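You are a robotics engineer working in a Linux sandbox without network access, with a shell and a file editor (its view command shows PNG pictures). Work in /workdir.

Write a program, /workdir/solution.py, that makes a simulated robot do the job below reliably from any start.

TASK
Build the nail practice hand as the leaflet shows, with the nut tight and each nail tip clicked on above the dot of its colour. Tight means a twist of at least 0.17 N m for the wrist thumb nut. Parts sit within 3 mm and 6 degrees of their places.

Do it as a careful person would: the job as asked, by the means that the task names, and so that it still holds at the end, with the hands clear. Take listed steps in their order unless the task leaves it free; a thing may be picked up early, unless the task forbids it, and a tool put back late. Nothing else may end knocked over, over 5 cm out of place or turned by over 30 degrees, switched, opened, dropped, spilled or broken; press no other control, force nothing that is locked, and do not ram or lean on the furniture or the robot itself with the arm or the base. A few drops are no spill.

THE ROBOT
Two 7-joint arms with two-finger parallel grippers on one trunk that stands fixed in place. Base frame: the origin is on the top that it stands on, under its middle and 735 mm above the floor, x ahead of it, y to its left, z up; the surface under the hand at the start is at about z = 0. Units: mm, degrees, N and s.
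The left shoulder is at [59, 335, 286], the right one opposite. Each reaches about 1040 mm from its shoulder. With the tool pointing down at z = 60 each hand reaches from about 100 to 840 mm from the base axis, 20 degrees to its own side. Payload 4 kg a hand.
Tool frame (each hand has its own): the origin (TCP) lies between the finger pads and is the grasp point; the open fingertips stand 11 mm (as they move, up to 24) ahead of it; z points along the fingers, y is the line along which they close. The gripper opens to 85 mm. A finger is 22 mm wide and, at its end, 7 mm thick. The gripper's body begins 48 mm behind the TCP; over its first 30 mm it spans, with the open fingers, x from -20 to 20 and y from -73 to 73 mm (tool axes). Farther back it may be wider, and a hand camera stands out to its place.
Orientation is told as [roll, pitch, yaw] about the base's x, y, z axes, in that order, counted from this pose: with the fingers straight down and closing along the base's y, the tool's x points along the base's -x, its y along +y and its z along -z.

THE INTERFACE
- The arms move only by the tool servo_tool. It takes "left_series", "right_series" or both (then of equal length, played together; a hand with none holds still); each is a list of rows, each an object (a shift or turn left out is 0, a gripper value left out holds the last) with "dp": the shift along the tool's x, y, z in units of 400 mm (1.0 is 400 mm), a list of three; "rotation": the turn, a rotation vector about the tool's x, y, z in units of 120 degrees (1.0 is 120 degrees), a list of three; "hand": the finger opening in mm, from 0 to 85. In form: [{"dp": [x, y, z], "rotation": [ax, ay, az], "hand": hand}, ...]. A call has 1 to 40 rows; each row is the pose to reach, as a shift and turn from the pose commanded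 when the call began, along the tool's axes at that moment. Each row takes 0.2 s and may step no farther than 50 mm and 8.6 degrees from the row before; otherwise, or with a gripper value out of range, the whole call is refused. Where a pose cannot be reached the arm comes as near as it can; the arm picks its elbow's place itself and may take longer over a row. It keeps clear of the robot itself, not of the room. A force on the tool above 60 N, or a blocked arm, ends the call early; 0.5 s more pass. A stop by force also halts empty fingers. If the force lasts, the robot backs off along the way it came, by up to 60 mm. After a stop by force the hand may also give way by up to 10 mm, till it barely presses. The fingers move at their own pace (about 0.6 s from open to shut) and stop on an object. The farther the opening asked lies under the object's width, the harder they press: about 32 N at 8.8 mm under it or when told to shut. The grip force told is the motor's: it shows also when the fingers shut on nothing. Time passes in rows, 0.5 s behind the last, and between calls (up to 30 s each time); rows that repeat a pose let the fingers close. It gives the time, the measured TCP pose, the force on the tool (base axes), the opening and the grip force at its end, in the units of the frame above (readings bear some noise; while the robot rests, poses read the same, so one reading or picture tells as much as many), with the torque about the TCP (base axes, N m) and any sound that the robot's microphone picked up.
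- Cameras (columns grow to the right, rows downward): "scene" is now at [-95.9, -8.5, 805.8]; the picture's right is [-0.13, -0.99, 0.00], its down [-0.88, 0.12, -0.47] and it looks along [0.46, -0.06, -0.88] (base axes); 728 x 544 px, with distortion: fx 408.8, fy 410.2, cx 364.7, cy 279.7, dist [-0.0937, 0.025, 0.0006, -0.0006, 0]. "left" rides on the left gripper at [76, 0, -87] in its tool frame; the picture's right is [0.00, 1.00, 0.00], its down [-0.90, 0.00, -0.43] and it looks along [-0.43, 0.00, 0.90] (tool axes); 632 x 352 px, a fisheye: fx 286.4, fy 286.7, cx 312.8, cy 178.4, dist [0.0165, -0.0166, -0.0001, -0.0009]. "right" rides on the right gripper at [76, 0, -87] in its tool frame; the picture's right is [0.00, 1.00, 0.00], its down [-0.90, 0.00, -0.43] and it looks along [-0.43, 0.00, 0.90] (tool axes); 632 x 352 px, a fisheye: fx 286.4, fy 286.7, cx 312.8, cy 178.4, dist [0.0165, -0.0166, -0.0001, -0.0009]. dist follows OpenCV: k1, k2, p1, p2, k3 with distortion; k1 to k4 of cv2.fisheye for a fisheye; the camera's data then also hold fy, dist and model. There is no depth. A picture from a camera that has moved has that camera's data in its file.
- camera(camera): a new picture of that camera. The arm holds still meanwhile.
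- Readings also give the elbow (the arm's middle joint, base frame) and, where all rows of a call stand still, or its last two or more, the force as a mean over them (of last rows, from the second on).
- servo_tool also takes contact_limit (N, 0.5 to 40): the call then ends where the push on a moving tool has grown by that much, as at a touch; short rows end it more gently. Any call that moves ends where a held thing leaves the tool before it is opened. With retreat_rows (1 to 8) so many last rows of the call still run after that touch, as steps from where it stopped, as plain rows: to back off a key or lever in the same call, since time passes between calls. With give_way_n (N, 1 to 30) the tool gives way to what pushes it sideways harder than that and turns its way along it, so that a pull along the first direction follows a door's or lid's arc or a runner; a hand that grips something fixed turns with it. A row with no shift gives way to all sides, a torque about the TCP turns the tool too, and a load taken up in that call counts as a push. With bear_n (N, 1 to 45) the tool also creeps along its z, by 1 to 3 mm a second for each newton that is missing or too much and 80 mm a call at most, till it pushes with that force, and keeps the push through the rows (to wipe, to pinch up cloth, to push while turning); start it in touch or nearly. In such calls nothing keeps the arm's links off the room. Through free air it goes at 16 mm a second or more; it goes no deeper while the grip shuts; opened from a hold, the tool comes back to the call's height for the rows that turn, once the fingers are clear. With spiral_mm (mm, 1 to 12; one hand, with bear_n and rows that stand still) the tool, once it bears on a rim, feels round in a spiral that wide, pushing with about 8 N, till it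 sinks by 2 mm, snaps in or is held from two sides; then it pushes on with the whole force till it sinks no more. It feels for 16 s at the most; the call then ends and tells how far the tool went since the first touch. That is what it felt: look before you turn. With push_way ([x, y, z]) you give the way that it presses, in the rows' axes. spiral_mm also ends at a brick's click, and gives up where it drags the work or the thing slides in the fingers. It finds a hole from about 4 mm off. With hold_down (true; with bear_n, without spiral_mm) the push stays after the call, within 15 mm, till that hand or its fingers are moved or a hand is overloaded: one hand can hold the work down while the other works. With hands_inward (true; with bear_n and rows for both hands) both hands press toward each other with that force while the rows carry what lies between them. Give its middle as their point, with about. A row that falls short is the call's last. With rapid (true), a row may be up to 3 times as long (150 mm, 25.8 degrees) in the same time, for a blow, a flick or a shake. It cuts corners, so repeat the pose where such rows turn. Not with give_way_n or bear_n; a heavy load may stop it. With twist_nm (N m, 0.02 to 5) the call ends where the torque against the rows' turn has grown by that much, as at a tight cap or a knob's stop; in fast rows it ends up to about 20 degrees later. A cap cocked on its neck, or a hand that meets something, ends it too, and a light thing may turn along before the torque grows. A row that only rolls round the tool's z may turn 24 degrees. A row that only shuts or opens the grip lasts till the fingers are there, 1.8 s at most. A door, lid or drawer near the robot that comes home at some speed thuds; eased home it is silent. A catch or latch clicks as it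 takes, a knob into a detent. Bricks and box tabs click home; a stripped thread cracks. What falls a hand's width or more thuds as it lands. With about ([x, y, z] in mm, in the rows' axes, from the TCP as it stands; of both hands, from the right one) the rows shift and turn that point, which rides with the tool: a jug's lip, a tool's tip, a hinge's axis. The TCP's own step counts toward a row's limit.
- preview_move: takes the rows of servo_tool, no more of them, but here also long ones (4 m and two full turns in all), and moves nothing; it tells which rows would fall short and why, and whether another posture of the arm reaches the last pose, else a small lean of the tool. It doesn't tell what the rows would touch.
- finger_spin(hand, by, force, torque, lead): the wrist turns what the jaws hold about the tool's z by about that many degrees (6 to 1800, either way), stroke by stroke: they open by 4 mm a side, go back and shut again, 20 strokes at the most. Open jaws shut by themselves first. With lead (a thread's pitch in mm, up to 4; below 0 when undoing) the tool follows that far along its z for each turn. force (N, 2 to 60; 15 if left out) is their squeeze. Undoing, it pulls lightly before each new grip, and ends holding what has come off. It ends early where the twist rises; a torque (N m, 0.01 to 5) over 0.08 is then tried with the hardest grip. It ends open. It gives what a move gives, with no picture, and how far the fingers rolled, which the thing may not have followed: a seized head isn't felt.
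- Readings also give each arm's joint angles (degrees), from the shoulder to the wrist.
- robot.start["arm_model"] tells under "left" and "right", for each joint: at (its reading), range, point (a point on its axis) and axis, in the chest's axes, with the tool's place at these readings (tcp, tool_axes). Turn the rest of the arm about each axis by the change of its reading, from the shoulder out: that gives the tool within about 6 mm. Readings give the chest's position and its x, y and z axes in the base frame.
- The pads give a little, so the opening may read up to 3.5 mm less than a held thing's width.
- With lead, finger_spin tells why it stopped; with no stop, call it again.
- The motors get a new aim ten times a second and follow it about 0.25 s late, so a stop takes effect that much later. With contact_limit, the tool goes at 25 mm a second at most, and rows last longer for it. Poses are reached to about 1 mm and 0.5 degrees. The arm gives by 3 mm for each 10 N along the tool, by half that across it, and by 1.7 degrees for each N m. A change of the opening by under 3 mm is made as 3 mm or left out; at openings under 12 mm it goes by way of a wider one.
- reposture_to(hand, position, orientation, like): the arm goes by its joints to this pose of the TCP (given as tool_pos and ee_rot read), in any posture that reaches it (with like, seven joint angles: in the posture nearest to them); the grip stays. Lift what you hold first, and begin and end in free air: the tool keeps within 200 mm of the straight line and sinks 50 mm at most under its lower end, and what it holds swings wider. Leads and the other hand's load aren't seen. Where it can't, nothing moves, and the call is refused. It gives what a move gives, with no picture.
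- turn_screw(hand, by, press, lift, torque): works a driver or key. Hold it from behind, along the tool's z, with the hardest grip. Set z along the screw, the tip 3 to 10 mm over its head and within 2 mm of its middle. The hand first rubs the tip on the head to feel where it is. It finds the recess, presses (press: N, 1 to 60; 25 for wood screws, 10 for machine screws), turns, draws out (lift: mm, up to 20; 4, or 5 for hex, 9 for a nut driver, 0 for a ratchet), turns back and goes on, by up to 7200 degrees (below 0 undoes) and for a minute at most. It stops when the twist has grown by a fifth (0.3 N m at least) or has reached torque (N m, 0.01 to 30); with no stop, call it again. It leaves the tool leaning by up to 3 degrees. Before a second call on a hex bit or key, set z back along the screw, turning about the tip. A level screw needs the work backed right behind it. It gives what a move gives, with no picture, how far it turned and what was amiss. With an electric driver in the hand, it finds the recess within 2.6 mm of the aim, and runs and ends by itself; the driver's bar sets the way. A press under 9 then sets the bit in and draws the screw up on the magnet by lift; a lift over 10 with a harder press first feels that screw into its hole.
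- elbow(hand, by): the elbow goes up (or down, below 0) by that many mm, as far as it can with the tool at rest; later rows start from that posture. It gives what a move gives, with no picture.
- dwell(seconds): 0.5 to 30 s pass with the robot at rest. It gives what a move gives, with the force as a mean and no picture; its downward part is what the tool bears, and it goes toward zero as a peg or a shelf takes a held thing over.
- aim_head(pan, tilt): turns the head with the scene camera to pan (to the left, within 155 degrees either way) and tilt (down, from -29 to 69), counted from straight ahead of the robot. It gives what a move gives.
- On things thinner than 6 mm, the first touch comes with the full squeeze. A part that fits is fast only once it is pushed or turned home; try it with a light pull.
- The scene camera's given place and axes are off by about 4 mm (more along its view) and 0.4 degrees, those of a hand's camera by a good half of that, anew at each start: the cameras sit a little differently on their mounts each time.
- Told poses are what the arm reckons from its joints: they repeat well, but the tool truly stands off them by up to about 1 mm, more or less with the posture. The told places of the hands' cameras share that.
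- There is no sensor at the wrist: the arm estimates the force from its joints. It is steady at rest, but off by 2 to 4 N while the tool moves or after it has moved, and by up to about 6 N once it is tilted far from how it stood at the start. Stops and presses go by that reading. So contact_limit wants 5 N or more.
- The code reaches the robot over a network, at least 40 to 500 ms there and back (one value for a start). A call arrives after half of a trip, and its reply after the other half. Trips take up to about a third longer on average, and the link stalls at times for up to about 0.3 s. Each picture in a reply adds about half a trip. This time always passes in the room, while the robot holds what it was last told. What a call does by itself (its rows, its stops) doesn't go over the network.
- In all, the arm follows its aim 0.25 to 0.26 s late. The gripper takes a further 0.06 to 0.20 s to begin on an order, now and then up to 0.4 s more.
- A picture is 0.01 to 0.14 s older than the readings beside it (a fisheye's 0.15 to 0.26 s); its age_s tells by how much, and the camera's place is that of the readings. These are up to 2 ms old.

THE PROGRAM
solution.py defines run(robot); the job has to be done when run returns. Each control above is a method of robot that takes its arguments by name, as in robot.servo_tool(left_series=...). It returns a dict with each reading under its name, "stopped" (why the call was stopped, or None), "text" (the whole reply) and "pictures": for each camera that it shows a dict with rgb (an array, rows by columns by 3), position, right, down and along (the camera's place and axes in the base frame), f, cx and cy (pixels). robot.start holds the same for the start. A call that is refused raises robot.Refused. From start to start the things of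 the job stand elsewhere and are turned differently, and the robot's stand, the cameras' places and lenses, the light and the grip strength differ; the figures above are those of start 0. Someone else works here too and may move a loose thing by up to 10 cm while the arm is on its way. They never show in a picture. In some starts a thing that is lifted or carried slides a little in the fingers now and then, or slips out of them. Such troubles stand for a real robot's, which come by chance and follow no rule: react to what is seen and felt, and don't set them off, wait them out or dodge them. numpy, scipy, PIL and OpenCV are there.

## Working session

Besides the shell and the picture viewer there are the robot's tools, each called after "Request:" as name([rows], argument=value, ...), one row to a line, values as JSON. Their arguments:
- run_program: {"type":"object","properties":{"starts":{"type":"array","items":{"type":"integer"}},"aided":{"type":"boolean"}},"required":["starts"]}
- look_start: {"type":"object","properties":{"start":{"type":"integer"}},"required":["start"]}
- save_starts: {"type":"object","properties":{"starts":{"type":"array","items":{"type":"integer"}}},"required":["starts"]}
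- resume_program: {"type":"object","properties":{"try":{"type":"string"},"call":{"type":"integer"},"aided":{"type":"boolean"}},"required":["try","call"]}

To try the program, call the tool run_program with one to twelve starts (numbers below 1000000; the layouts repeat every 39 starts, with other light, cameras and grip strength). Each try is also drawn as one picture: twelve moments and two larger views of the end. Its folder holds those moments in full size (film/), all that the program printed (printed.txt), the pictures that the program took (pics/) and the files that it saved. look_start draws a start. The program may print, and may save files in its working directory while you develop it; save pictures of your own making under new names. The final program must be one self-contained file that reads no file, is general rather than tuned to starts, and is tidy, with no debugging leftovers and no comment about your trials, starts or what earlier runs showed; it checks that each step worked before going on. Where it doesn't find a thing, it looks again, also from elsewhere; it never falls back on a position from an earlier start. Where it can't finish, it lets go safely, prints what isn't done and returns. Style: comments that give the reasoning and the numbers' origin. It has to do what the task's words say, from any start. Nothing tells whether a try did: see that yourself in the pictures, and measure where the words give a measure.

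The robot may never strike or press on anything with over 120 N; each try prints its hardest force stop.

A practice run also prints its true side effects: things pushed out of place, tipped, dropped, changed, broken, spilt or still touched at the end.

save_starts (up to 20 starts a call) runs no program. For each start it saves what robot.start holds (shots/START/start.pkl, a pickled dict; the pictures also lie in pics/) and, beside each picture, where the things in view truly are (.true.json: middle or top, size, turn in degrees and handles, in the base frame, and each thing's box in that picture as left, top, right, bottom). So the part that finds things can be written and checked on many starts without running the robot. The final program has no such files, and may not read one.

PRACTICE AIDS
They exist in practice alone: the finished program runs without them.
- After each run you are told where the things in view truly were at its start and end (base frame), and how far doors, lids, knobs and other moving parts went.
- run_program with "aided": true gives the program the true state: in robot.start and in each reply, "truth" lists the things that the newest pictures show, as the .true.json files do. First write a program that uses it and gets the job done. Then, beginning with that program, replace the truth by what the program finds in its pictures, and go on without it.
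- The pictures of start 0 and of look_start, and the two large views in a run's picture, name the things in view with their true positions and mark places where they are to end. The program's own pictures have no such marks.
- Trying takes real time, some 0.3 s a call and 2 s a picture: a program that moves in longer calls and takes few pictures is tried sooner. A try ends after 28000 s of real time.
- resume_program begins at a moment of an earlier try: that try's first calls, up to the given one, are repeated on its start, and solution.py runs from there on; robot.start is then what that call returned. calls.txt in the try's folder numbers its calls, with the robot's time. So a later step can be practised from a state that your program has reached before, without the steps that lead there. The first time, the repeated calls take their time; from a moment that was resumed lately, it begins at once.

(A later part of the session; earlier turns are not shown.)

```bash
cd /workdir; cat src/40_arm.py src/50_cell.py
```

```text
# --------------------------------------------------------------------------
# The arms: reach, clearance and moves
# --------------------------------------------------------------------------
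SIDES = {"left": 1, "right": -1}
SHOULDER = np.array([60.0, 330.0, 285.7])  # the left one; these lengths are those of arm_model
UPPER_ARM, FOREARM, WRIST_TO_TCP = 420.8, 314.3, 309.5
JOINT_RANGE = np.array([175, 126, 175, 145, 175, 117, 175])
# Shoulder to wrist: the elbow's stops allow 243 to 735 mm; the rest is room for corrections.
NEAREST, FARTHEST = 256.0, 724.0
SWIVELS = np.arange(-45.0, 61.0, 7.5)  # of the elbow round the shoulder-wrist line, outward from on top
CAMERA_ON_TOOL = np.array([76.0, 0.0, -87.0])
JAW_WIDTH, JAW_THICK, WIDE_OPEN = 22.0, 7.0, 85.0
SIDE_LIMIT = 790.0  # no part of an arm goes farther sideways: a wall may stand at the table's end
FURNITURE_TOP = 330.0  # a counter beside the table, with what stands on it
PARK_HEIGHT = 430.0
SWEEP_STEP = np.array([36.0, 4.0, 36.0, 7.0, 7.0, 7.0])  # about one row's worth of each number of `to_sweep`


def fingertip_reach(opening):
    """How far the fingertips stand ahead of the TCP (measured by touching the table)."""
    return np.interp(opening, [0, 15, 25, 40, 60, 74, 85], [24.0, 24.0, 23.6, 22.3, 18.5, 14.6, 10.6])


@functools.cache
def jaw_points(opening):
    """Points all over the lower parts of both jaws."""
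    tip = fingertip_reach(opening)
    return np.array([(x, side * (opening / 2 + depth * (JAW_THICK + 0.15 * up + 0.8 * max(up - 39, 0))), tip - up)
                     for x in np.linspace(-JAW_WIDTH / 2, JAW_WIDTH / 2, 7) for side in (1, -1)
                     for depth in (0, 0.5, 1) for up in (0, 4, 9, 15, 22, 30, 39, 48, 57)])


def gripper_balls(opening):
    """Balls (x, y, z, radius) that cover the two jaws behind their pads, the gripper, its cameras and the wrist."""
    y = opening / 2 + 10
    return np.array([(0, y, -15, 17), (0, -y, -15, 17), (0, 50, -58, 25), (0, -50, -58, 25),
                     (0, 46, -90, 24), (0, -46, -90, 24), (0, 0, -100, 42), (-38, 0, -140, 26),
                     (82, 0, -105, 27), (65, 25, -155, 35), (65, -25, -155, 35),
                     (0, 0, -170, 50), (0, 0, -235, 50), (0, 0, -300, 52)], float)


def shoulder_of(side):
    return SHOULDER * (1, SIDES[side], 1)


def wrist_of(tool):
    return tool.p - WRIST_TO_TCP * tool.R[:, 2]


def spin_of(side, tool):
    """How far the hand's camera is turned from pointing away from the shoulder; mostly the last joint's doing."""
    return wrap(tool.yaw + 180 - bearing(wrist_of(tool) - shoulder_of(side)))


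def balls_gap(first, second):
    return (cdist(first[:, :3], second[:, :3]) - first[:, 3:] - second[:, 3]).min()


def best_posture(side, tool):
    """(discomfort, joint angles, elbow) of the easiest posture for a tool pose, or None.

    The links' small sideways offsets are left out, which is good to a degree or two.
    """
    sign, shoulder, wrist = SIDES[side], shoulder_of(side), wrist_of(tool)
    span = np.linalg.norm(wrist - shoulder)
    if not NEAREST <= span <= FARTHEST:
        return None
    axis = (wrist - shoulder) / span
    along = (UPPER_ARM ** 2 - FOREARM ** 2 + span ** 2) / (2 * span)
    # An upper arm that passes the vertical leaves the shoulder's joints half a turn round.
    outward = np.degrees(np.arccos(axis[2]) - np.arccos(along / UPPER_ARM))
    if outward < 4:
        return None
    top = UP - axis[2] * axis
    top /= np.linalg.norm(top) + 1e-9
    swivel = np.radians(SWIVELS)[:, None]
    elbows = shoulder + along * axis + np.sqrt(UPPER_ARM ** 2 - along ** 2) * (
        np.cos(swivel) * top + np.sin(swivel) * sign * np.cross(top, axis))
    # Each pair of joints points the next link; the later links are then told in that link's axes.
    links = np.stack([elbows - shoulder, wrist - elbows, np.tile(tool.R[:, 2], (len(elbows), 1)),
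                      np.tile(-tool.R[:, 0], (len(elbows), 1))])
    joints = []
    for k in range(3):
        x, y, z = links[..., 0], links[..., 1], links[..., 2]
        swing, bend = np.arctan2(y[k], x[k]), np.arctan2(np.hypot(x[k], y[k]), z[k])
        if k == 2:  # a nearly straight wrist bends the other way rather than swing half round
            other_way = (np.abs(swing) > np.pi / 2) & (bend < np.radians(45))
            swing, bend = np.where(other_way, swing - np.sign(swing) * np.pi, swing), np.where(other_way, -bend, bend)
        x, y = np.cos(swing) * x + np.sin(swing) * y, np.cos(swing) * y - np.sin(swing) * x
        links = np.stack([np.cos(bend) * x - np.sin(bend) * z, y, np.cos(bend) * z + np.sin(bend) * x], -1)
        joints += [swing * (sign if k else -sign), bend]
    joints.append(sign * np.arctan2(links[3, :, 1], links[3, :, 0]))
    joints = np.degrees(joints).T
    room = JOINT_RANGE - np.abs(joints)
    cost = (np.abs(SWIVELS - 12) / 15 + np.maximum(25 - room[:, [0, 2, 4, 6]], 0).sum(1) / 5
            + np.maximum(10 - room[:, 5], 0) / 2 + np.maximum(15 - np.abs(joints[:, 5]), 0) / 8)
    cost[room[:, [0, 1, 2, 4, 5, 6]].min(1) < 4] = np.inf
    cost[np.abs(sign * joints[:, 6] + spin_of(side, tool)) > 180] = np.inf  # wound up by more than half a turn
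    k = np.argmin(cost)
    if np.isinf(cost[k]):
        return None
    strain = (max(span - 690, 0) + max(290 - span, 0)) / 10 + max(14 - outward, 0) / 4 + max(15 - joints[k, 5], 0) / 3
    return cost[k] + strain, joints[k], elbows[k]


def to_sweep(side, tool, joints):
    """A pose as the wrist's radius, bearing and height round the shoulder, and the hand's roll, pitch and spin.

    Straight lines in these numbers keep the wrist within reach, and the last joint off its stops:
    it can't turn right round, so it tells which whole turn the spin is counted in.
    """
    wrist = wrist_of(tool) - shoulder_of(side)
    roll, pitch, yaw = Rotation.from_matrix(tool.R @ FINGERS_DOWN).as_euler("xyz", degrees=True)
    spin = -SIDES[side] * joints[6]
    spin += wrap(yaw + 180 - bearing(wrist) - spin)
    return np.array([np.hypot(*wrist[:2]), bearing(wrist), wrist[2], roll, pitch, spin])


def from_sweep(side, place):
    radius, direction, height, roll, pitch, spin = place
    axes = Rotation.from_euler("xyz", (roll, pitch, direction + spin - 180), degrees=True).as_matrix() @ FINGERS_DOWN
    return Pose(shoulder_of(side) + radius * toward(direction) + height * UP + WRIST_TO_TCP * axes[:, 2], axes)


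def connect(first, last, is_free):
    """Places from the first to the last with free legs between them, or None.

    Where the straight way is blocked, paths grow at random from both ends till two of them meet.
    """
    chance, paths = np.random.default_rng(0), ([[first]], [[last]])
    head, tail = [first], [last]
    for k in range(1500):
        if is_free(head[-1], tail[0]):
            places = head + tail
            for place in places[1:-1]:  # cut the corners that can be cut
                at = next(i for i, each in enumerate(places) if each is place)
                if is_free(places[at - 1], places[at + 1]):
                    del places[at]
            return places
        own, others = paths[k % 2], paths[1 - k % 2]
        path = own[chance.integers(len(own))]
        place = path[-1] + SWEEP_STEP * (chance.normal(0, (2, 2, 2, 0.3, 1.5, 4)) + (0, 0, 1, 0, 0, 0))
        if is_free(path[-1], place) if own is paths[0] else is_free(place, path[-1]):
            own.append(path + [place])
            nearest = min(others, key=lambda other: np.linalg.norm((other[-1] - place) / SWEEP_STEP))
            head, tail = (own[-1], nearest[::-1]) if own is paths[0] else (nearest, own[-1][::-1])
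    return None


class Arm:
    """One arm.

    Rows count from the commanded pose, which is never told, and each move ends some 0.25 mm off it
    at random. So `aim` keeps a reckoning of it that leans on the readings only bit by bit.
    """

    def __init__(self, cell, side):
        self.cell, self.robot, self.side = cell, cell.robot, side
        self.aim = self.pose
        self.mount = np.zeros(6)  # the hand camera's true place and turn against the told ones
        self.glare = 0.0  # how much of its recent pictures was overexposed; from a third on, parts get hard to tell
        self.held, self.grip = None, 0.0
        self.setbacks = []  # tool axes with which something has gone wrong, so that a retry prefers others
        # High and out to its own side, it is clear of the other arm and of the head's view.
        place = shoulder_of(side) + 450 * toward(30 * SIDES[side])
        self.parking = tool_pose((*place[:2], PARK_HEIGHT), -60 * SIDES[side])
        self.parked_bulk = self.bulk(self.parking, best_posture(side, self.parking)[2], WIDE_OPEN)

    def reading(self, name):
        return np.array(self.cell.readings[f"{self.side}_{name}"], float)

    @property
    def pose(self):
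        turn = Rotation.from_euler("xyz", self.reading("ee_rot"), degrees=True).as_matrix()
        return Pose(self.reading("tool_pos"), turn @ FINGERS_DOWN)

    @property
    def force(self):
        return self.reading("contact_force")

    @property
    def opening(self):
        return float(self.reading("opening"))

    def bulk(self, tool, elbow, opening):
        """Balls (x, y, z, radius) that cover the hand and then the arm's two long links."""
        hand, wrist, shoulder = gripper_balls(opening), wrist_of(tool), shoulder_of(self.side)
        links = [wrist + (elbow - wrist) * k / 4 for k in (1, 2, 3, 4)]
        links += [elbow + (shoulder - elbow) * k / 5 for k in (1, 2, 3)]
        return np.c_[np.vstack([tool.out(hand[:, :3]), links]), np.r_[hand[:, 3], [60.0] * 3, [72.0] * 4]]

    def discomfort(self, tool, opening=WIDE_OPEN, margin=8.0, beside=None):
        """How awkward a pose is; infinite where it is out of reach, or too near a thing or the other arm.

        That arm is taken to be parked, unless `beside` gives its bulk.
        """
        posture = best_posture(self.side, tool)
        if posture is None:
            return np.inf
        balls, shoulder = self.bulk(tool, posture[2], opening), shoulder_of(self.side)
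        hand, body = balls[:-7], balls[2:]
        gap = min((self.cell.distance_to_room(balls[:, :3], self.side) - balls[:, 3]).min(),
                  (self.cell.distance_to_work(body[:, :3]) - body[:, 3]).min(),
                  (post_distance(hand[:, :3], shoulder[:2], 52.0, shoulder[2] + 50) - hand[:, 3]).min(),
                  balls_gap(balls, self.cell.other_than(self).parked_bulk if beside is None else beside))
        if gap < margin:
            return np.inf
        setbacks = sum(np.abs(tool.R - axes).max() < 0.1 for axes in self.setbacks)
        return posture[0] + max(30 - gap, 0) / 10 + 6 * setbacks + 25 * max(self.glare - 0.33, 0)

    def rows(self, poses, opening=None):
        steps = [self.aim.inverse() * pose for pose in poses]
        return [{"dp": list(step.p / 400.0), **({} if opening is None else {"hand": float(opening)}),
                 "rotation": list(Rotation.from_matrix(step.R).as_rotvec(degrees=True) / 120.0)} for step in steps]

    def follow(self, poses, opening=None, pressing=False, **options):
        """Go through the poses, one row each. Gives the reason for a stop, or None."""
        series = {f"{self.side}_series": self.rows(poses, opening)}
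        stopped = self.cell.call("servo_tool", **series, **options)["stopped"]
        off = poses[-1].step_to(self.pose)
        if stopped:
            self.aim = self.pose
        elif pressing:  # the arm gives way, so the reading says nothing of the aim
            self.aim = poses[-1]
        else:
            fell_short = np.linalg.norm(off[:3]) > 2.5 or np.linalg.norm(off[3:]) > 1.5
            self.aim = poses[-1].nudged(off if fell_short else 0.35 * off)
        if self.held and (self.opening < self.grip - 3 or "left the tool" in (stopped or "")):
            kind, self.held = self.held.kind, None
            self.cell.last_seen[kind] = self.pose.p
            self.cell.astray.add(kind)
            raise Trouble(f"the {kind} has slipped out of the jaws")
        return stopped

    def line(self, goal, step=40.0, rest=0, **options):
        """A straight move in rows of at most `step` mm and 7 degrees, then `rest` rows of standing still."""
        return self.follow(between(self.aim, goal, step, most=40 - rest) + [goal] * rest, **options)

    def command(self, name, **arguments):
        """Any other control that moves this arm."""
        reply = self.cell.call(name, hand=self.side, **arguments)
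        self.aim = self.pose
        return reply

    def set_jaws(self, opening):
        if abs(self.opening - opening) > 1.5:
            self.follow([self.aim] * 3, opening=opening, pressing=True)

    def front(self, tool, *openings):
        """Points of the jaws and of what they hold."""
        points = [jaw_points(opening) for opening in openings]
        points += [self.held.pose.out(points_of(self.held.kind))] if self.held else []
        return tool.out(np.vstack(points))

    def lowest(self, tool, *openings):
        return self.front(tool, *openings)[:, 2].min()

    def route(self, goal, opening):
        """Rows that lead to the goal clear of everything; None if there are none."""
        start, posture, other = self.aim, best_posture(self.side, goal), self.cell.other_than(self)
        if posture is None:
            return None
        beside = None if other.is_parked else other.bulk(other.pose, other.reading("elbow"), other.opening)

        def leg(first, last):
            if abs(last[5]) > max(abs(first[5]), 185):
                return None
            poses = []
            for place in np.linspace(first, last, int(np.linalg.norm((last - first) / SWEEP_STEP)) + 2):
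                pose = from_sweep(self.side, place)
                pose = pose.raised(max(self.cell.passing_height(pose.p) - self.lowest(pose, opening, self.opening), 0))
                # The ends may be tight, but in between there is room for the arm's cutting of corners.
                margin = min(3 + 0.15 * min(np.linalg.norm(pose.p - end.p) for end in (start, goal)), 20)
                if poses and (self.cell.distance_to_leaflet(self.front(pose, opening)).min() < 1.6 * margin
                              or np.isinf(self.discomfort(pose, opening, margin, beside))):
                    return None
                poses.append(pose)
            return poses

        places = connect(to_sweep(self.side, start, self.reading("joint angles")),
                         to_sweep(self.side, goal, posture[1]), leg)
        if places is None:
            return None
        corners = [start, *itertools.chain(*(leg(a, b) for a, b in zip(places, places[1:]))), goal]
        return [row for a, b in zip(corners, corners[1:]) for row in between(a, b, 42.0, 8.0)]

    def travel(self, goal, opening=None):
        """Go anywhere. Gives whether the arm got there."""
        rows = self.route(goal, self.opening if opening is None else opening)
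< truncated 28 characters >nt("NO ROUTE", self.side, self.pose.p, heading_and_lean(self.pose), goal.p, heading_and_lean(goal))  # DEV
        if rows is None:
            return False
        while rows:  # in pieces, so that neither the hand nor the elbow strays far from the route
            count = next((max(k, 4) for k, row in enumerate(rows[:16]) if self.is_stretched(row)), 16)
            piece, rows = rows[:count], rows[count:]
            stopped = self.follow(piece, opening=opening)
            if stopped:
                raise Trouble(f"the {self.side} arm was stopped on its way: {stopped}")
            if np.linalg.norm(self.pose.p - piece[-1].p) > 15:
                print("STRAYED", self.side, self.pose.p, piece[-1].p, self.reading("joint angles"))  # DEV
                return False
            self.raise_elbow()
        self.line(goal, rest=1)
        off = self.pose.step_to(goal)
        return np.linalg.norm(off[:3]) < 5 and np.linalg.norm(off[3:]) < 3

    def is_stretched(self, tool):
        """Reaching so far, the elbow lies low over the leaflet, and it swings most as the hand turns."""
        wrist = wrist_of(tool)
        return np.linalg.norm(wrist - shoulder_of(self.side)) > 620 and wrist[2] < 520

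    @property
    def is_twisted(self):
        """A wrist that passes near the straight may end bent the other way, and then its joints soon run out."""
        return self.reading("joint angles")[5] < -45

    def raise_elbow(self):
        """The elbow drifts round the shoulder-wrist line as the hand turns; bring it back on top."""
        shoulder = shoulder_of(self.side)
        axis = wrist_of(self.pose) - shoulder
        axis /= np.linalg.norm(axis)
        out = self.reading("elbow") - shoulder
        out -= (out @ axis) * axis
        highest = np.linalg.norm(out) * np.hypot(axis[0], axis[1])
        swivel, sag = (30, 10) if self.is_stretched(self.pose) else (50, 40)
        if out[2] < np.cos(np.radians(swivel)) * highest and highest - out[2] > sag:
            print("elbow", self.side, self.reading("joint angles"))  # DEV
            self.command("elbow", by=0.97 * highest - out[2])
            print("  ->", self.reading("joint angles"))  # DEV

    @property
    def is_parked(self):
        return np.linalg.norm(self.pose.p - self.parking.p) < 20

    def rise(self):
        self.line(self.pose.raised(max(PARK_HEIGHT - self.pose.p[2], 0)))

    def park(self):
        """Stand aside, with the joints unwound."""
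        if not self.is_parked and not any(self.travel(self.parking) for _ in range(2)):
            last = self.reading("joint angles")[6]
            if abs(last) > 160:  # at its stop the last joint would end any move
                self.line(self.pose.raised(40) * flat(0, 0, 0, -45 * SIDES[self.side] * np.sign(last)))
            self.rise()
        joints = best_posture(self.side, self.parking)[1]
        angles = Rotation.from_matrix(self.parking.R @ FINGERS_DOWN).as_euler("xyz", degrees=True)
        for _ in range(3):  # the robot's own search for a way doesn't always succeed
            unwound = self.is_parked and np.abs(self.reading("joint angles") - joints).max() < 120
            # A move by the joints isn't checked against the room and may dip by 50 mm, so only up high.
            if unwound or self.pose.p[2] < FURNITURE_TOP + 50:
                break
            print("REPOSTURE", self.side, self.pose.p, self.reading("joint angles"))  # DEV
            with contextlib.suppress(Trouble):
                self.command("reposture_to", position=list(self.parking.p), orientation=list(angles), like=list(joints))
        if not self.is_parked:
            raise Trouble(f"the {self.side} arm finds no way out")


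# --------------------------------------------------------------------------
# What is known about the table
# --------------------------------------------------------------------------
class Cell:
    def __init__(self, robot):
        self.robot, self.readings = robot, robot.start
        self.arms = [Arm(self, side) for side in SIDES]
        self.leaflet = self.rest = self.bounds = None
        self.trays, self.loose, self.stock_taken = [], [], False
        self.seats, self.built = [], []
        self.mirages = []  # sightings that a close look or the jaws have not borne out
        self.last_seen = {}  # where each kind of part went missing
        self.astray = set()  # kinds of which a part may have fallen: it can lie any way up, and on top of anything
        self.taken_from = None  # where the part in hand was lying
        self.snaps = 0
        self.upset = False  # something has gone wrong, so things may not be where they were

    def call(self, name, **arguments):
        try:
            self.readings = getattr(self.robot, name)(**arguments)
        except self.robot.Refused as refusal:
            raise Trouble(f"{name} was refused: {refusal}") from None
        self.snaps += bool(re.search("heard:.*snap", self.readings["text"]))
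        return self.readings

    def forget(self, part, mirage=False):
        self.loose.remove(part)
        self.last_seen[part.kind] = part.pose.p
        self.mirages += [part] * mirage

    def is_mirage(self, part):
        """One wrong sighting may have been a true one that was moved since; two at one place are not."""
        return sum(each.kind == part.kind and not differ(each.pose, part.pose, 5, 180) for each in self.mirages) >= 2

    def wanted(self):
        """How many parts of each kind are still to go on."""
        return Counter(KIT) - Counter(seat.kind for seat in self.built)

    def other_than(self, arm):
        return self.arms[arm is self.arms[0]]

    def things(self, but=None):
        """(pose, solids) of all that lies on the table."""
        things = [(tray.pose, SHAPES["rim"]) for tray in self.trays]
        things += [(part.pose, SHAPES[part.kind]) for part in self.loose if part is not but]
        things += [(self.rest * part.pose, SHAPES[part.kind]) for part in self.built if part is not but]
        return things if but == "rest" else things + [(self.rest, SHAPES["rest"])]

    def ground(self, point):
        """The height of what lies under a point."""
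        for back in (self.rest * seat.pose for seat in self.built if seat.kind == "back"):
            if covers(Part("back", back), point):
                return back.p[2] + BACK_TOP
        if outside(self.rest, REST_SIZE, point) < 0:
            return REST_TOP
        return TRAY_FLOOR if any(outside(tray.pose, TRAY_SIZE, point) < 0 for tray in self.trays) else 0.0

    def mark_bounds(self):
        """Furniture stands round the table. The room near the kit and the shoulders is known to be free."""
        slabs = [self.rest] + [tray.pose for tray in self.trays]
        corners = [pose.out(prism(oblong(0, 0, *TRAY_SIZE)[::5], 0, 0)) for pose in slabs]
        spots = [circle(*p, 220, 8) for p in np.vstack(corners + [part.pose.p for part in self.loose])]
        spots += [circle(*shoulder_of(side), 90, 8) for side in SIDES]
        self.bounds = ConvexHull(np.vstack(spots)[:, :2]).equations

    def beyond_bounds(self, points):
        return (points[..., :2] @ self.bounds[:, :2].T + self.bounds[:, 2]).max(-1)

    def distance_to_leaflet(self, points):
        if self.leaflet is None:
            return np.full(len(points), np.inf)
        return SHAPES["leaflet"][0].distance(self.leaflet.into(points))

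    def is_open(self, points, margin):
        """For each point, whether it lies over open table."""
        points = points * (1, 1, 0) + UP
        distances = [solid.distance(points) for solid in SHAPES["robot"]] + [self.distance_to_leaflet(points)]
        return (np.min(distances, 0) > margin) & (self.beyond_bounds(points) < -40)

    def distance_to_room(self, points, side):
        """For the arm's bulk: table, walls, the head's mast, the other arm's post, leaflet and furniture."""
        distances = [points[:, 2] + 8, SIDE_LIMIT - np.abs(points[:, 1]), post_distance(points, (0, 0), 53, 62),
                     box_distance(points, (-60, -28, 60), (79, 28, 114)),
                     box_distance(points, (-150, -25, 100), (15, 25, 900)),
                     post_distance(points, shoulder_of(side)[:2] * (1, -1), 70, 400), self.distance_to_leaflet(points)]
        if self.bounds is not None:
            distances.append(np.maximum(-self.beyond_bounds(points), points[:, 2] - FURNITURE_TOP))
        return np.min(distances, 0)

    def distance_to_work(self, points):
        """From the room that the finished hand and its nut take up."""
        if self.rest is None:
            return np.full(len(points), np.inf)
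        palm, stud = (self.rest * PALM_ON_REST).out([(0, 0, 0), (*PIN_HOLES[1], 0)])[:, :2]
        return np.minimum(post_distance(points, palm, 60, REST_TOP + BLOCK_TOP + BACK_TOP),
                          post_distance(points, stud, 13, STUD_TOP + 3))

    def passing_height(self, point):
        """Jaws and load travel at least so high: over the loose parts, and near the rest over its stud."""
        away = 0 if self.rest is None else outside(self.rest, REST_SIZE, point)
        return 6 + np.interp(away, [80, 160], [STUD_TOP, TRAY_FLOOR + PEG_TOP])

    def gap(self, points, but=None):
        """The least distance of the points from anything on the table, up to 10 mm."""
        least = 10.0
        for pose, solids in self.things(but):
            local = pose.into(points)
            low, high = local.min(0) - least, local.max(0) + least
            for solid in solids:
                if solid.planes is not None and (solid.low < high).all() and (solid.high > low).all():
                    least = min(least, solid.distance(local).min())
        return least

    def photo(self, arm):
        data = self.robot.camera(camera=arm.side)["pictures"][arm.side]
        arm.glare += 0.2 * ((data["rgb"][:230, 100:-100, 1] >= 250).mean() - arm.glare)  # the part above the jaws
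        blinds = [(each.pose, jaw_solids(each.opening)) for each in self.arms]
        blinds += [(self.leaflet, SHAPES["leaflet"]), (flat(0, 0, 0), SHAPES["robot"])]
        blinds += [(arm.pose * arm.held.pose, SHAPES[arm.held.kind])] if arm.held else []
        return Picture(data, arm.mount, blinds)

    def two_views(self, arm, hover, points, opening=None):
        """Pictures from above the points and then from `hover`: together they also tell heights."""
        (heading, lean), middle = heading_and_lean(hover), points.mean(0)
        # The picture ends soon on the camera's side, and looks straight down only at leans of 0 to 30 degrees.
        slant, height = np.radians(lean - np.clip(lean, 0, 30)), hover.out(CAMERA_ON_TOOL)[2] - middle[2]
        overhang = max(((points - middle) @ toward(heading)).max() - 18, 0)
        over = middle + toward(heading) * (overhang - height * np.tan(slant))
        pictures = []
        for share, lift in itertools.product((1.0, 0.5), (0, 35)):
            above = hover.shifted(share * (over - hover.out(CAMERA_ON_TOOL)) * (1, 1, 0)).raised(lift)
            above = above.raised(max(self.passing_height(above.p) - arm.lowest(above, opening or arm.opening), 0))
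            if np.isfinite(arm.discomfort(above, opening or arm.opening)) and self.reach(arm, above, opening):
                pictures.append(self.photo(arm))
                break
        self.go(arm, hover, opening)
        return pictures + [self.photo(arm)]

    def masked(self, pictures, point, but):
        """The pictures without what the things round the point hide."""
        near = [(pose, solids) for pose, solids in self.things(but) if np.linalg.norm(pose.p - point) < 260]
        return [picture.behind(near) for picture in pictures]

    def measure(self, pictures, part, guess, spread, reach, **options):
        return fit(self.masked(pictures, guess.p, part), SHAPES[part.kind], guess, spread, reach, **options)

    def reach(self, arm, tool, opening=None):
        """Travel, with the other arm out of the way. Gives whether the arm got there."""
        self.other_than(arm).park()
        for _ in range(2):
            if arm.is_twisted:
                arm.park()
            arrived = arm.travel(tool, opening)
            if not arm.is_twisted:
                break
        return arrived

    def go(self, arm, tool, opening=None):
        if not self.reach(arm, tool, opening):
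            arm.setbacks.append(tool.R)
            raise Trouble(f"the {arm.side} arm finds no way to {tool.p.round()}")

    def viewpoint(self, arm, point, distance, headings):
        """(cost, tool pose) that shows the point from as straight above as the arm manages."""
        best = np.inf, None
        for heading, slant, off_tool in itertools.product(headings, (0, 15, -15, 30, 45, 55), (12, 25)):
            # The line of sight slants out from the vertical, and lies `off_tool` degrees off the tool's z.
            tool = tool_pose((0, 0, 0), heading, slant + off_tool)
            sight = np.sin(np.radians(slant)) * toward(heading) - np.cos(np.radians(slant)) * UP
            tool = tool.shifted(point - distance * sight - tool.out(CAMERA_ON_TOOL))
            cost = abs(slant) / 5 + abs(wrap(heading - heading_and_lean(arm.aim)[0])) / 120
            if cost < best[0] and arm.lowest(tool, WIDE_OPEN) > self.passing_height(tool.p) + 10:
                best = min(best, (cost + arm.discomfort(tool), tool), key=lambda pair: pair[0])
        return best

    def look_at(self, point, distance):
        """A picture of the point by the arm that gets there more easily; None if neither does."""
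        views = [(arm, *self.viewpoint(arm, point, distance, range(0, 360, 30))) for arm in self.arms]
        arm, _, tool = min(views, key=lambda view: view[1] + np.linalg.norm(view[0].pose.p - point) / 250)
        return self.photo(arm) if tool and self.reach(arm, tool, WIDE_OPEN) else None

    def check_rest(self, pictures):
        """Measure the rest. A view that shows little of it only confirms its place."""
        pictures = self.masked(pictures, self.rest.p, "rest")
        found = fit(pictures, SHAPES["rest"], self.rest, level_spread(3, 1.0, 1.5), reach=5)
        if found.match < 0.75:
            found = best_of([found, fit_near(pictures, SHAPES["rest"], self.rest)])
        print("  rest", show(found.pose), f"{found.match:.2f} {found.seen:.2f}", tru("practice hand rest", self.rest.p))  # DEV
        if found.match < 0.5:
            raise Trouble("the rest is not where it was")
        if found.match > 0.75 or differ(found.pose, self.rest, 5, 2):
            self.rest = levelled(found.pose, 0)
        return found

    def confirm_rest(self, pictures):
        """The rest's pose as these pictures have it, provided that the plans made for it still hold."""
        before, found = self.rest, self.check_rest(pictures)
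        if differ(self.rest, before, 12, 5):
            raise Trouble("the rest has been moved")
        return found.pose
```

```bash
cd /workdir; cat src/65_plan.py src/80_job.py
```

```text
# --------------------------------------------------------------------------
# Planning: how a part gets to its seat, and where it has to lie first if it can't go straight there
# --------------------------------------------------------------------------
CARRY_HEIGHT = STUD_TOP + 8  # of a part's underside over the rest
SPARE = 4.0  # more margin asked of a place that a part is moved to, since it won't get there exactly


@dataclass
class Move:
    how: str  # "mount", "carry", "turn" or "slide"
    part: Part
    holds: list
    goal: Pose = None


def effort(start, goal):
    """Of moving a part about, in the units of an arm's discomfort."""
    return np.linalg.norm(goal.p - start.p) / 30 + abs(wrap(goal.yaw - start.yaw)) / 20


def cheapest(start, poses, cost_of, enough=12):
    """The best of the `enough` nearest poses that have a finite cost, or None."""
    costs = ((effort(start, pose) + cost_of(pose), pose) for pose in sorted(poses, key=lambda p: effort(start, p)))
    found = itertools.islice((pair for pair in costs if np.isfinite(pair[0])), enough)
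    return min(found, key=lambda pair: pair[0], default=(np.inf, None))[1]


def carry_poses(start, seat):
    """Of the back, from where it lies to over its seat."""
    lifted, over = (pose.raised(CARRY_HEIGHT - pose.p[2]) for pose in (start, seat))
    return [lifted] + between(lifted, over, 40.0)


def clamp_pairs(cell, part, seat):
    """(lead, mate) for all the ways that both hands fit round the back on its seat. The lead's camera is over it."""
    balls, pairs = gripper_balls(CLAMP_OPENING), []
    for (direction, offset), arms in itertools.product(CLAMP_LINES, (cell.arms, cell.arms[::-1])):
        ends = clamps(arms[0], direction, offset), clamps(arms[1], direction + 180, -offset)
        ends = [[(hold, np.c_[hold.tool.out(balls[:, :3]), balls[:, 3]])
                 for hold in usable(cell, part, seat.raised(6), holds, play=0)] for holds in ends]
        pairs += [(a, b) if a.mounts else (b, a) for (a, a_balls), (b, b_balls) in itertools.product(*ends)
                  if (a.mounts or b.mounts) and balls_gap(a_balls, b_balls) > 8]
    return pairs


def both_reach(pose, lead, mate):
    tool = pose * mate.tool
    if lead.winds_up(pose) or mate.winds_up(pose) or np.isinf(mate.arm.discomfort(tool, mate.width)):
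        return False
    beside = mate.arm.bulk(tool, best_posture(mate.arm.side, tool)[2], mate.width)
    return np.isfinite(lead.arm.discomfort(pose * lead.tool, lead.width, beside=beside))


class Errand:
    """The ways to bring one loose part to its seat (a pose in the rest's frame)."""

    def __init__(self, cell, part, seat):
        self.cell, self.part, self.seat, self.outline = cell, part, cell.rest * seat, footprint(part.kind)
        self.pinches = pinches(cell, part.kind)
        self.mounting = usable(cell, part, self.seat, [hold for hold in self.pinches if hold.mounts], margin=0.3)
        if part.overturned:  # then it has to be turned over first, and not to reach its seat
            self.mounting = turning_pinches(cell, part)
        self.pairs = clamp_pairs(cell, part, self.seat) if part.kind == "back" else []
        self.wrists = np.array([[wrist_of(hold.tool) for hold in pair] for pair in self.pairs])
        self.shoulders = np.array([[shoulder_of(hold.arm.side) for hold in pair] for pair in self.pairs])
        self.pair_costs = np.array([lead.cost + mate.cost for lead, mate in self.pairs])

    def next_move(self, margin):
        """What to do next, with the jaws `margin` clear of other things; None if there is no way."""
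        if self.part.on_side and self.part.kind not in FINGER_SIZES:
            return self.topple(margin)
        holds = self.direct(self.part.pose, margin)[1]
        if holds and self.part.overturned:
            return Move("turn", self.part, holds)
        if holds and (self.pairs or not self.part.askew):  # askew, its place between the jaws would be too uncertain
            return Move("mount", self.part, holds)
        return self.stopover(margin) or self.slide(margin + SPARE) or self.slide(margin + 1)

    def direct(self, pose, margin):
        """(cost, holds) for taking the part from this pose straight to its seat."""
        if self.pairs:
            return self.two_handed(pose, margin)
        holds = usable(self.cell, self.part, pose, self.mounting, margin=margin)[:1]
        return (holds[0].cost if holds else np.inf), holds

    def two_handed(self, pose, margin):
        spans = np.linalg.norm(pose.out(self.wrists) - self.shoulders, axis=-1).max(1)
        costs = np.where(spans < FARTHEST - 2 * margin, self.pair_costs + np.maximum(spans - 680, 0) / 6, np.inf)
        fits = functools.cache(lambda hold: usable(self.cell, self.part, pose, [hold], 0, margin + 3))
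        ready = (k for k in np.argsort(costs)[:np.isfinite(costs).sum()] if all(map(fits, self.pairs[k])))
        for k in itertools.islice(ready, 40):
            if all(both_reach(step, *self.pairs[k]) for step in [pose, self.seat] + carry_poses(pose, self.seat)):
                return costs[k], list(self.pairs[k])
        return np.inf, []

    def room(self, pose):
        return self.cell.gap(pose.out(self.outline), but=self.part)

    def stopover(self, margin, away_from=None):
        """Set the part down in a tray so that it can go straight on from there."""
        cell, part = self.cell, self.part
        holds = usable(cell, part, part.pose, self.pinches, margin=margin)[:8]

        def holds_at(pose):
            return usable(cell, part, pose, holds, play=12, margin=margin + SPARE)

        def cost_of(pose):
            found = self.room(pose) > 6 and holds_at(pose)
            return found[0].cost + self.direct(pose, margin + SPARE)[0] if found else np.inf

        spots = [tray.pose * flat(x, y, TRAY_FLOOR, yaw) for tray in cell.trays
                 for x in range(-90, 91, 30) for y in range(-75, 76, 30) for yaw in range(0, 360, 30)]
        spots = [spot for spot in spots if away_from is None or np.linalg.norm(spot.p - away_from) > 280]
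        goal = holds and cheapest(part.pose, spots, cost_of, enough=40)
        return Move("carry", part, holds_at(goal)[:1], goal) if goal else None

    def topple(self, margin):
        """A tip or the nut that stands on its side falls flat when the shut jaws pass across its upper third."""
        cell, part, side = self.cell, self.part, np.sign(self.part.roll)
        start = (points_of(part.kind)[:, 2].max() + 10) * side, 0, 5
        holds = [replace(hold, tool=hold.tool.shifted(start)) for hold in presses(cell, part.kind)]
        goal = part.pose * flat(-26 * side, 0, 0)
        holds = usable(cell, part, goal, usable(cell, part, part.pose, holds, 0, margin), 0, margin)
        return Move("slide", part, holds[:1], goal) if holds else None

    def slide(self, margin):
        """Slide the part in a straight line toward the nearest pose that it can be taken from."""
        cell, part, start, large = self.cell, self.part, self.part.pose, self.part.kind in LARGE
        least = min(self.room(start) - 0.5, 3.0)

        def cost_of(pose):
            if cell.ground(pose.p) != cell.ground(start.p) or self.room(pose) < 3:
                return np.inf
            if large:
                cost = self.direct(pose, margin)[0]
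            else:  # a stopover can follow
                cost = min((hold.cost for hold in usable(cell, part, pose, self.pinches, 10, margin)), default=np.inf)
            free = np.isfinite(cost) and all(self.room(step) > least for step in between(start, pose, 8.0, 6.0))
            return cost if free else np.inf

        # A small part isn't turned by the pads. Mostly it needs a short way, but out of a gap a long one.
        shifts = range(-208, 209, 13) if large else [k * (5 + abs(k) / 2) for k in range(-14, 15)]
        turns = range(-150, 151, 15) if large else [0]
        goal = cheapest(start, [start.nudged(np.r_[turn_z(start.yaw) @ (x, y, 0), 0, 0, turn])
                                for x in shifts for y in shifts for turn in turns if x or y or turn], cost_of)
        if goal is None:
            return None
        # No one press may reach all the way; then take the one that gets farthest.
        holds, move = usable(cell, part, start, presses(cell, part.kind), play=0, margin=0.5), None
        steps = between(start, goal, 10.0, 5.0)
        for step in steps:
            holds = [replace(hold, cost=hold.cost + cost / len(steps)) for hold in holds
                     if np.isfinite(cost := hold.arm.discomfort(step * hold.tool, hold.width))
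                     and not hold.winds_up(step)]
            if holds:
                move = Move("slide", part, [min(holds, key=lambda hold: hold.cost)], step)
        return move


# --------------------------------------------------------------------------
# The job
# --------------------------------------------------------------------------
MOST_TROUBLES, MOST_ROUNDS = 7, 25  # for one part


def prepare(cell):
    """Find the large things, calibrate the hands' cameras on the rest, and read its dots."""
    for arm in cell.arms:  # nothing is known of the table yet, so go straight up first
        arm.rise()
    for attempts_left in (3, 2, 1, 0):
        try:
            survey(cell)
            cell.seats = seats_for(read_dots(cell, [picture for arm in cell.arms for picture in calibrate(cell, arm)]))
            return
        except Trouble as trouble:
            if not attempts_left:
                raise
            print(f"Looking again: {trouble}.")


def next_move(cell, seat):
    """The next thing to do toward filling this seat."""
    if not cell.stock_taken:  # all parts have to be known, for the jaws must keep clear of them
        for tray in cell.trays:
            glance(cell, tray.pose.p, 270)
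        search(cell, cell.wanted(), (250,))
        cell.stock_taken = True
    count = cell.wanted()[seat.kind]  # two fingers are alike, but one that has fallen may lie in the other's way
    search(cell, [seat.kind] * (count if seat.kind in cell.astray else 1), (250, 180))
    parts = sorted((part for part in cell.loose if part.kind == seat.kind), key=lambda part: -part.score)
    if not parts:
        cell.mirages, cell.loose = [], [part for part in cell.loose if not part.askew]
        cell.astray.add(seat.kind)
        raise Trouble(f"the {seat.kind} is not to be found")
    parts = [part for part in parts[:count] if outside(cell.rest, REST_SIZE, part.pose.p) < 20] or parts[:count]
    if seat.kind in cell.astray and not all(examine(cell, part) for part in parts):
        raise Outdated(f"the {seat.kind} is not where it seemed to be")
    errands = [Errand(cell, part, seat.pose) for part in parts]
    for margin in (2.0, 1.0, 0.3):
        moves = [move for errand in errands if (move := errand.next_move(margin))]
        if moves:
            return min(moves, key=lambda move: move.how != "mount")
    # Other parts may be in the way: take the nearest one elsewhere.
    place = parts[0].pose.p
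    for other in sorted(cell.loose, key=lambda part: np.linalg.norm(part.pose.p - place))[1:5]:
        its_seat = next(each for each in cell.seats if each.kind == other.kind)
        is_near = np.linalg.norm(other.pose.p - place) < 280
        if is_near and (move := Errand(cell, other, its_seat.pose).stopover(1.0, place)):
            return move
    cell.forget(parts[0])
    raise Trouble(f"no arm gets hold of the {seat.kind}")


def carry_out(cell, move, seat):
    part, hold = move.part, move.holds[0]
    print(f"-- {move.how} {part.kind}", [(h.arm.side, np.round(heading_and_lean(part.pose * h.tool)).tolist()) for h in move.holds], move.goal and show(move.goal), len(REC.log))  # DEV
    if move.how == "slide":
        return slide(cell, part, hold, move.goal)
    if part.kind == "back":
        set_on_back(cell, part, move.holds, seat)
    else:
        pick(cell, part, hold)
        if move.how == "carry":
            return put_down(cell, hold.arm, move.goal)
        if move.how == "turn":
            return turn_over(cell, hold.arm)
        (set_on_tip if part.kind in TIPS else set_on)(cell, hold.arm, seat)
    cell.built.append(seat)
    if sits(cell, seat, [cell.photo(hold.arm)]) is None:
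        raise Trouble(f"the {seat.kind} is not seen on its seat")


def free_hands(cell):
    """Put back what is held, or else set it down on the spot, and lift the hands clear."""
    for arm in cell.arms:
        if arm.held:
            try:
                put_down(cell, arm, cell.taken_from)
            except Trouble as trouble:
                print(f"Letting go here: {trouble}.")
        if arm.held:
            lower(arm, arm.pose.raised(-150))
            part = let_go(arm, 8.0)
            cell.last_seen[part.kind] = part.pose.p
        if arm.lowest(arm.pose, arm.opening) < CARRY_HEIGHT:
            if arm.reading("gripper_force") > 5:
                arm.set_jaws(min(arm.opening + 8, WIDE_OPEN))
            withdraw(arm, 50)


def inspect(cell, seat):
    """Whether the part is on its seat, seen from close by with empty hands."""
    picture = cell.look_at((cell.rest * seat.pose).p, 160)
    return picture is not None and sits(cell, seat, [picture]) is not None


def recover(cell, seat):
    """After a trouble: empty the hands, find the rest again, and see whether the part is on or not."""
    free_hands(cell)
    for attempts_left in (2, 1, 0):
        try:
            survey(cell)
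            picture = cell.look_at(cell.rest.p + REST_TOP * UP, 230)
            if picture:
                cell.check_rest([picture])
            break
        except Trouble as trouble:
            if not attempts_left:
                raise Lost(trouble) from None
    if seat in cell.built:
        cell.built.remove(seat)
    if inspect(cell, seat):
        cell.built.append(seat)
    else:
        cell.astray.add(seat.kind)
    cell.upset = False


def install(cell, seat):
    """Fetch a part, put it on and fasten it, however many tries that takes within reason."""
    troubles = 0
    for arm in cell.arms:
        arm.setbacks.clear()
    for _ in range(MOST_ROUNDS):
        try:
            if cell.upset:
                recover(cell, seat)
            if seat not in cell.built:
                carry_out(cell, next_move(cell, seat), seat)
            if seat in cell.built:
                if not seat.fast and seat.kind in ("nut", *TIPS):
                    (tighten if seat.kind == "nut" else press_home)(cell, seat)
                seat.fast = True
                return
        except Lost:
            raise
        except Outdated as news:
            print(f"Planning anew: {news}.")
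        except Exception as trouble:  # a fit that breaks down is met like any other trouble: by looking again
            if not isinstance(trouble, Trouble): print("CRASH", _tb.format_exc())  # DEV
            print(f"Trying again: {trouble}.")
            for arm in cell.arms:
                arm.setbacks.append(arm.aim.R)
            troubles, cell.upset = troubles + 1, True
            if troubles == MOST_TROUBLES:
                break
    raise Trouble(f"the {seat.kind} could not be put on")


def look_over(cell):
    """Check at the end that pushing the tips on has left the fingers on their pegs."""
    free_hands(cell)
    picture = cell.look_at(cell.rest.out((0, -30, REST_TOP + LEDGE)), 190)
    for seat in [seat for seat in cell.seats if seat.kind in FINGER_SIZES]:
        if picture and ring_offset(cell, seat, [picture])[0] > RING_PLAY:
            seat.fast = False
            seat.fast = any(ease_back(cell, seat) for _ in range(2))


def stand_clear(cell):
    try:
        free_hands(cell)
        for arm in cell.arms:
            arm.park()
    except Trouble as trouble:
        print(f"The arms stay where they are: {trouble}.")


def run(robot):
    cell = Cell(robot)
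    try:
        prepare(cell)
        for seat in cell.seats:
            print("==", seat.kind, len(REC.log))  # DEV
            try:
                install(cell, seat)
            except Trouble as trouble:
                if seat.kind not in TIPS or isinstance(trouble, Lost):  # no later step needs a tip
                    raise
                print(f"Going on without it: {trouble}.")
        look_over(cell)
    except Exception as trouble:  # whatever the cause, the hands have to let go safely
        if not isinstance(trouble, Trouble): print("CRASH", _tb.format_exc())  # DEV
        print(f"Stopping: {trouble}.")
    stand_clear(cell)
    left = [seat.kind for seat in cell.seats if not (seat.fast and seat in cell.built)] if cell.seats else KIT
    print(f"Not done: {', '.join(left)}." if left else "The hand is built, its nut tight and all tips clicked on.")
```

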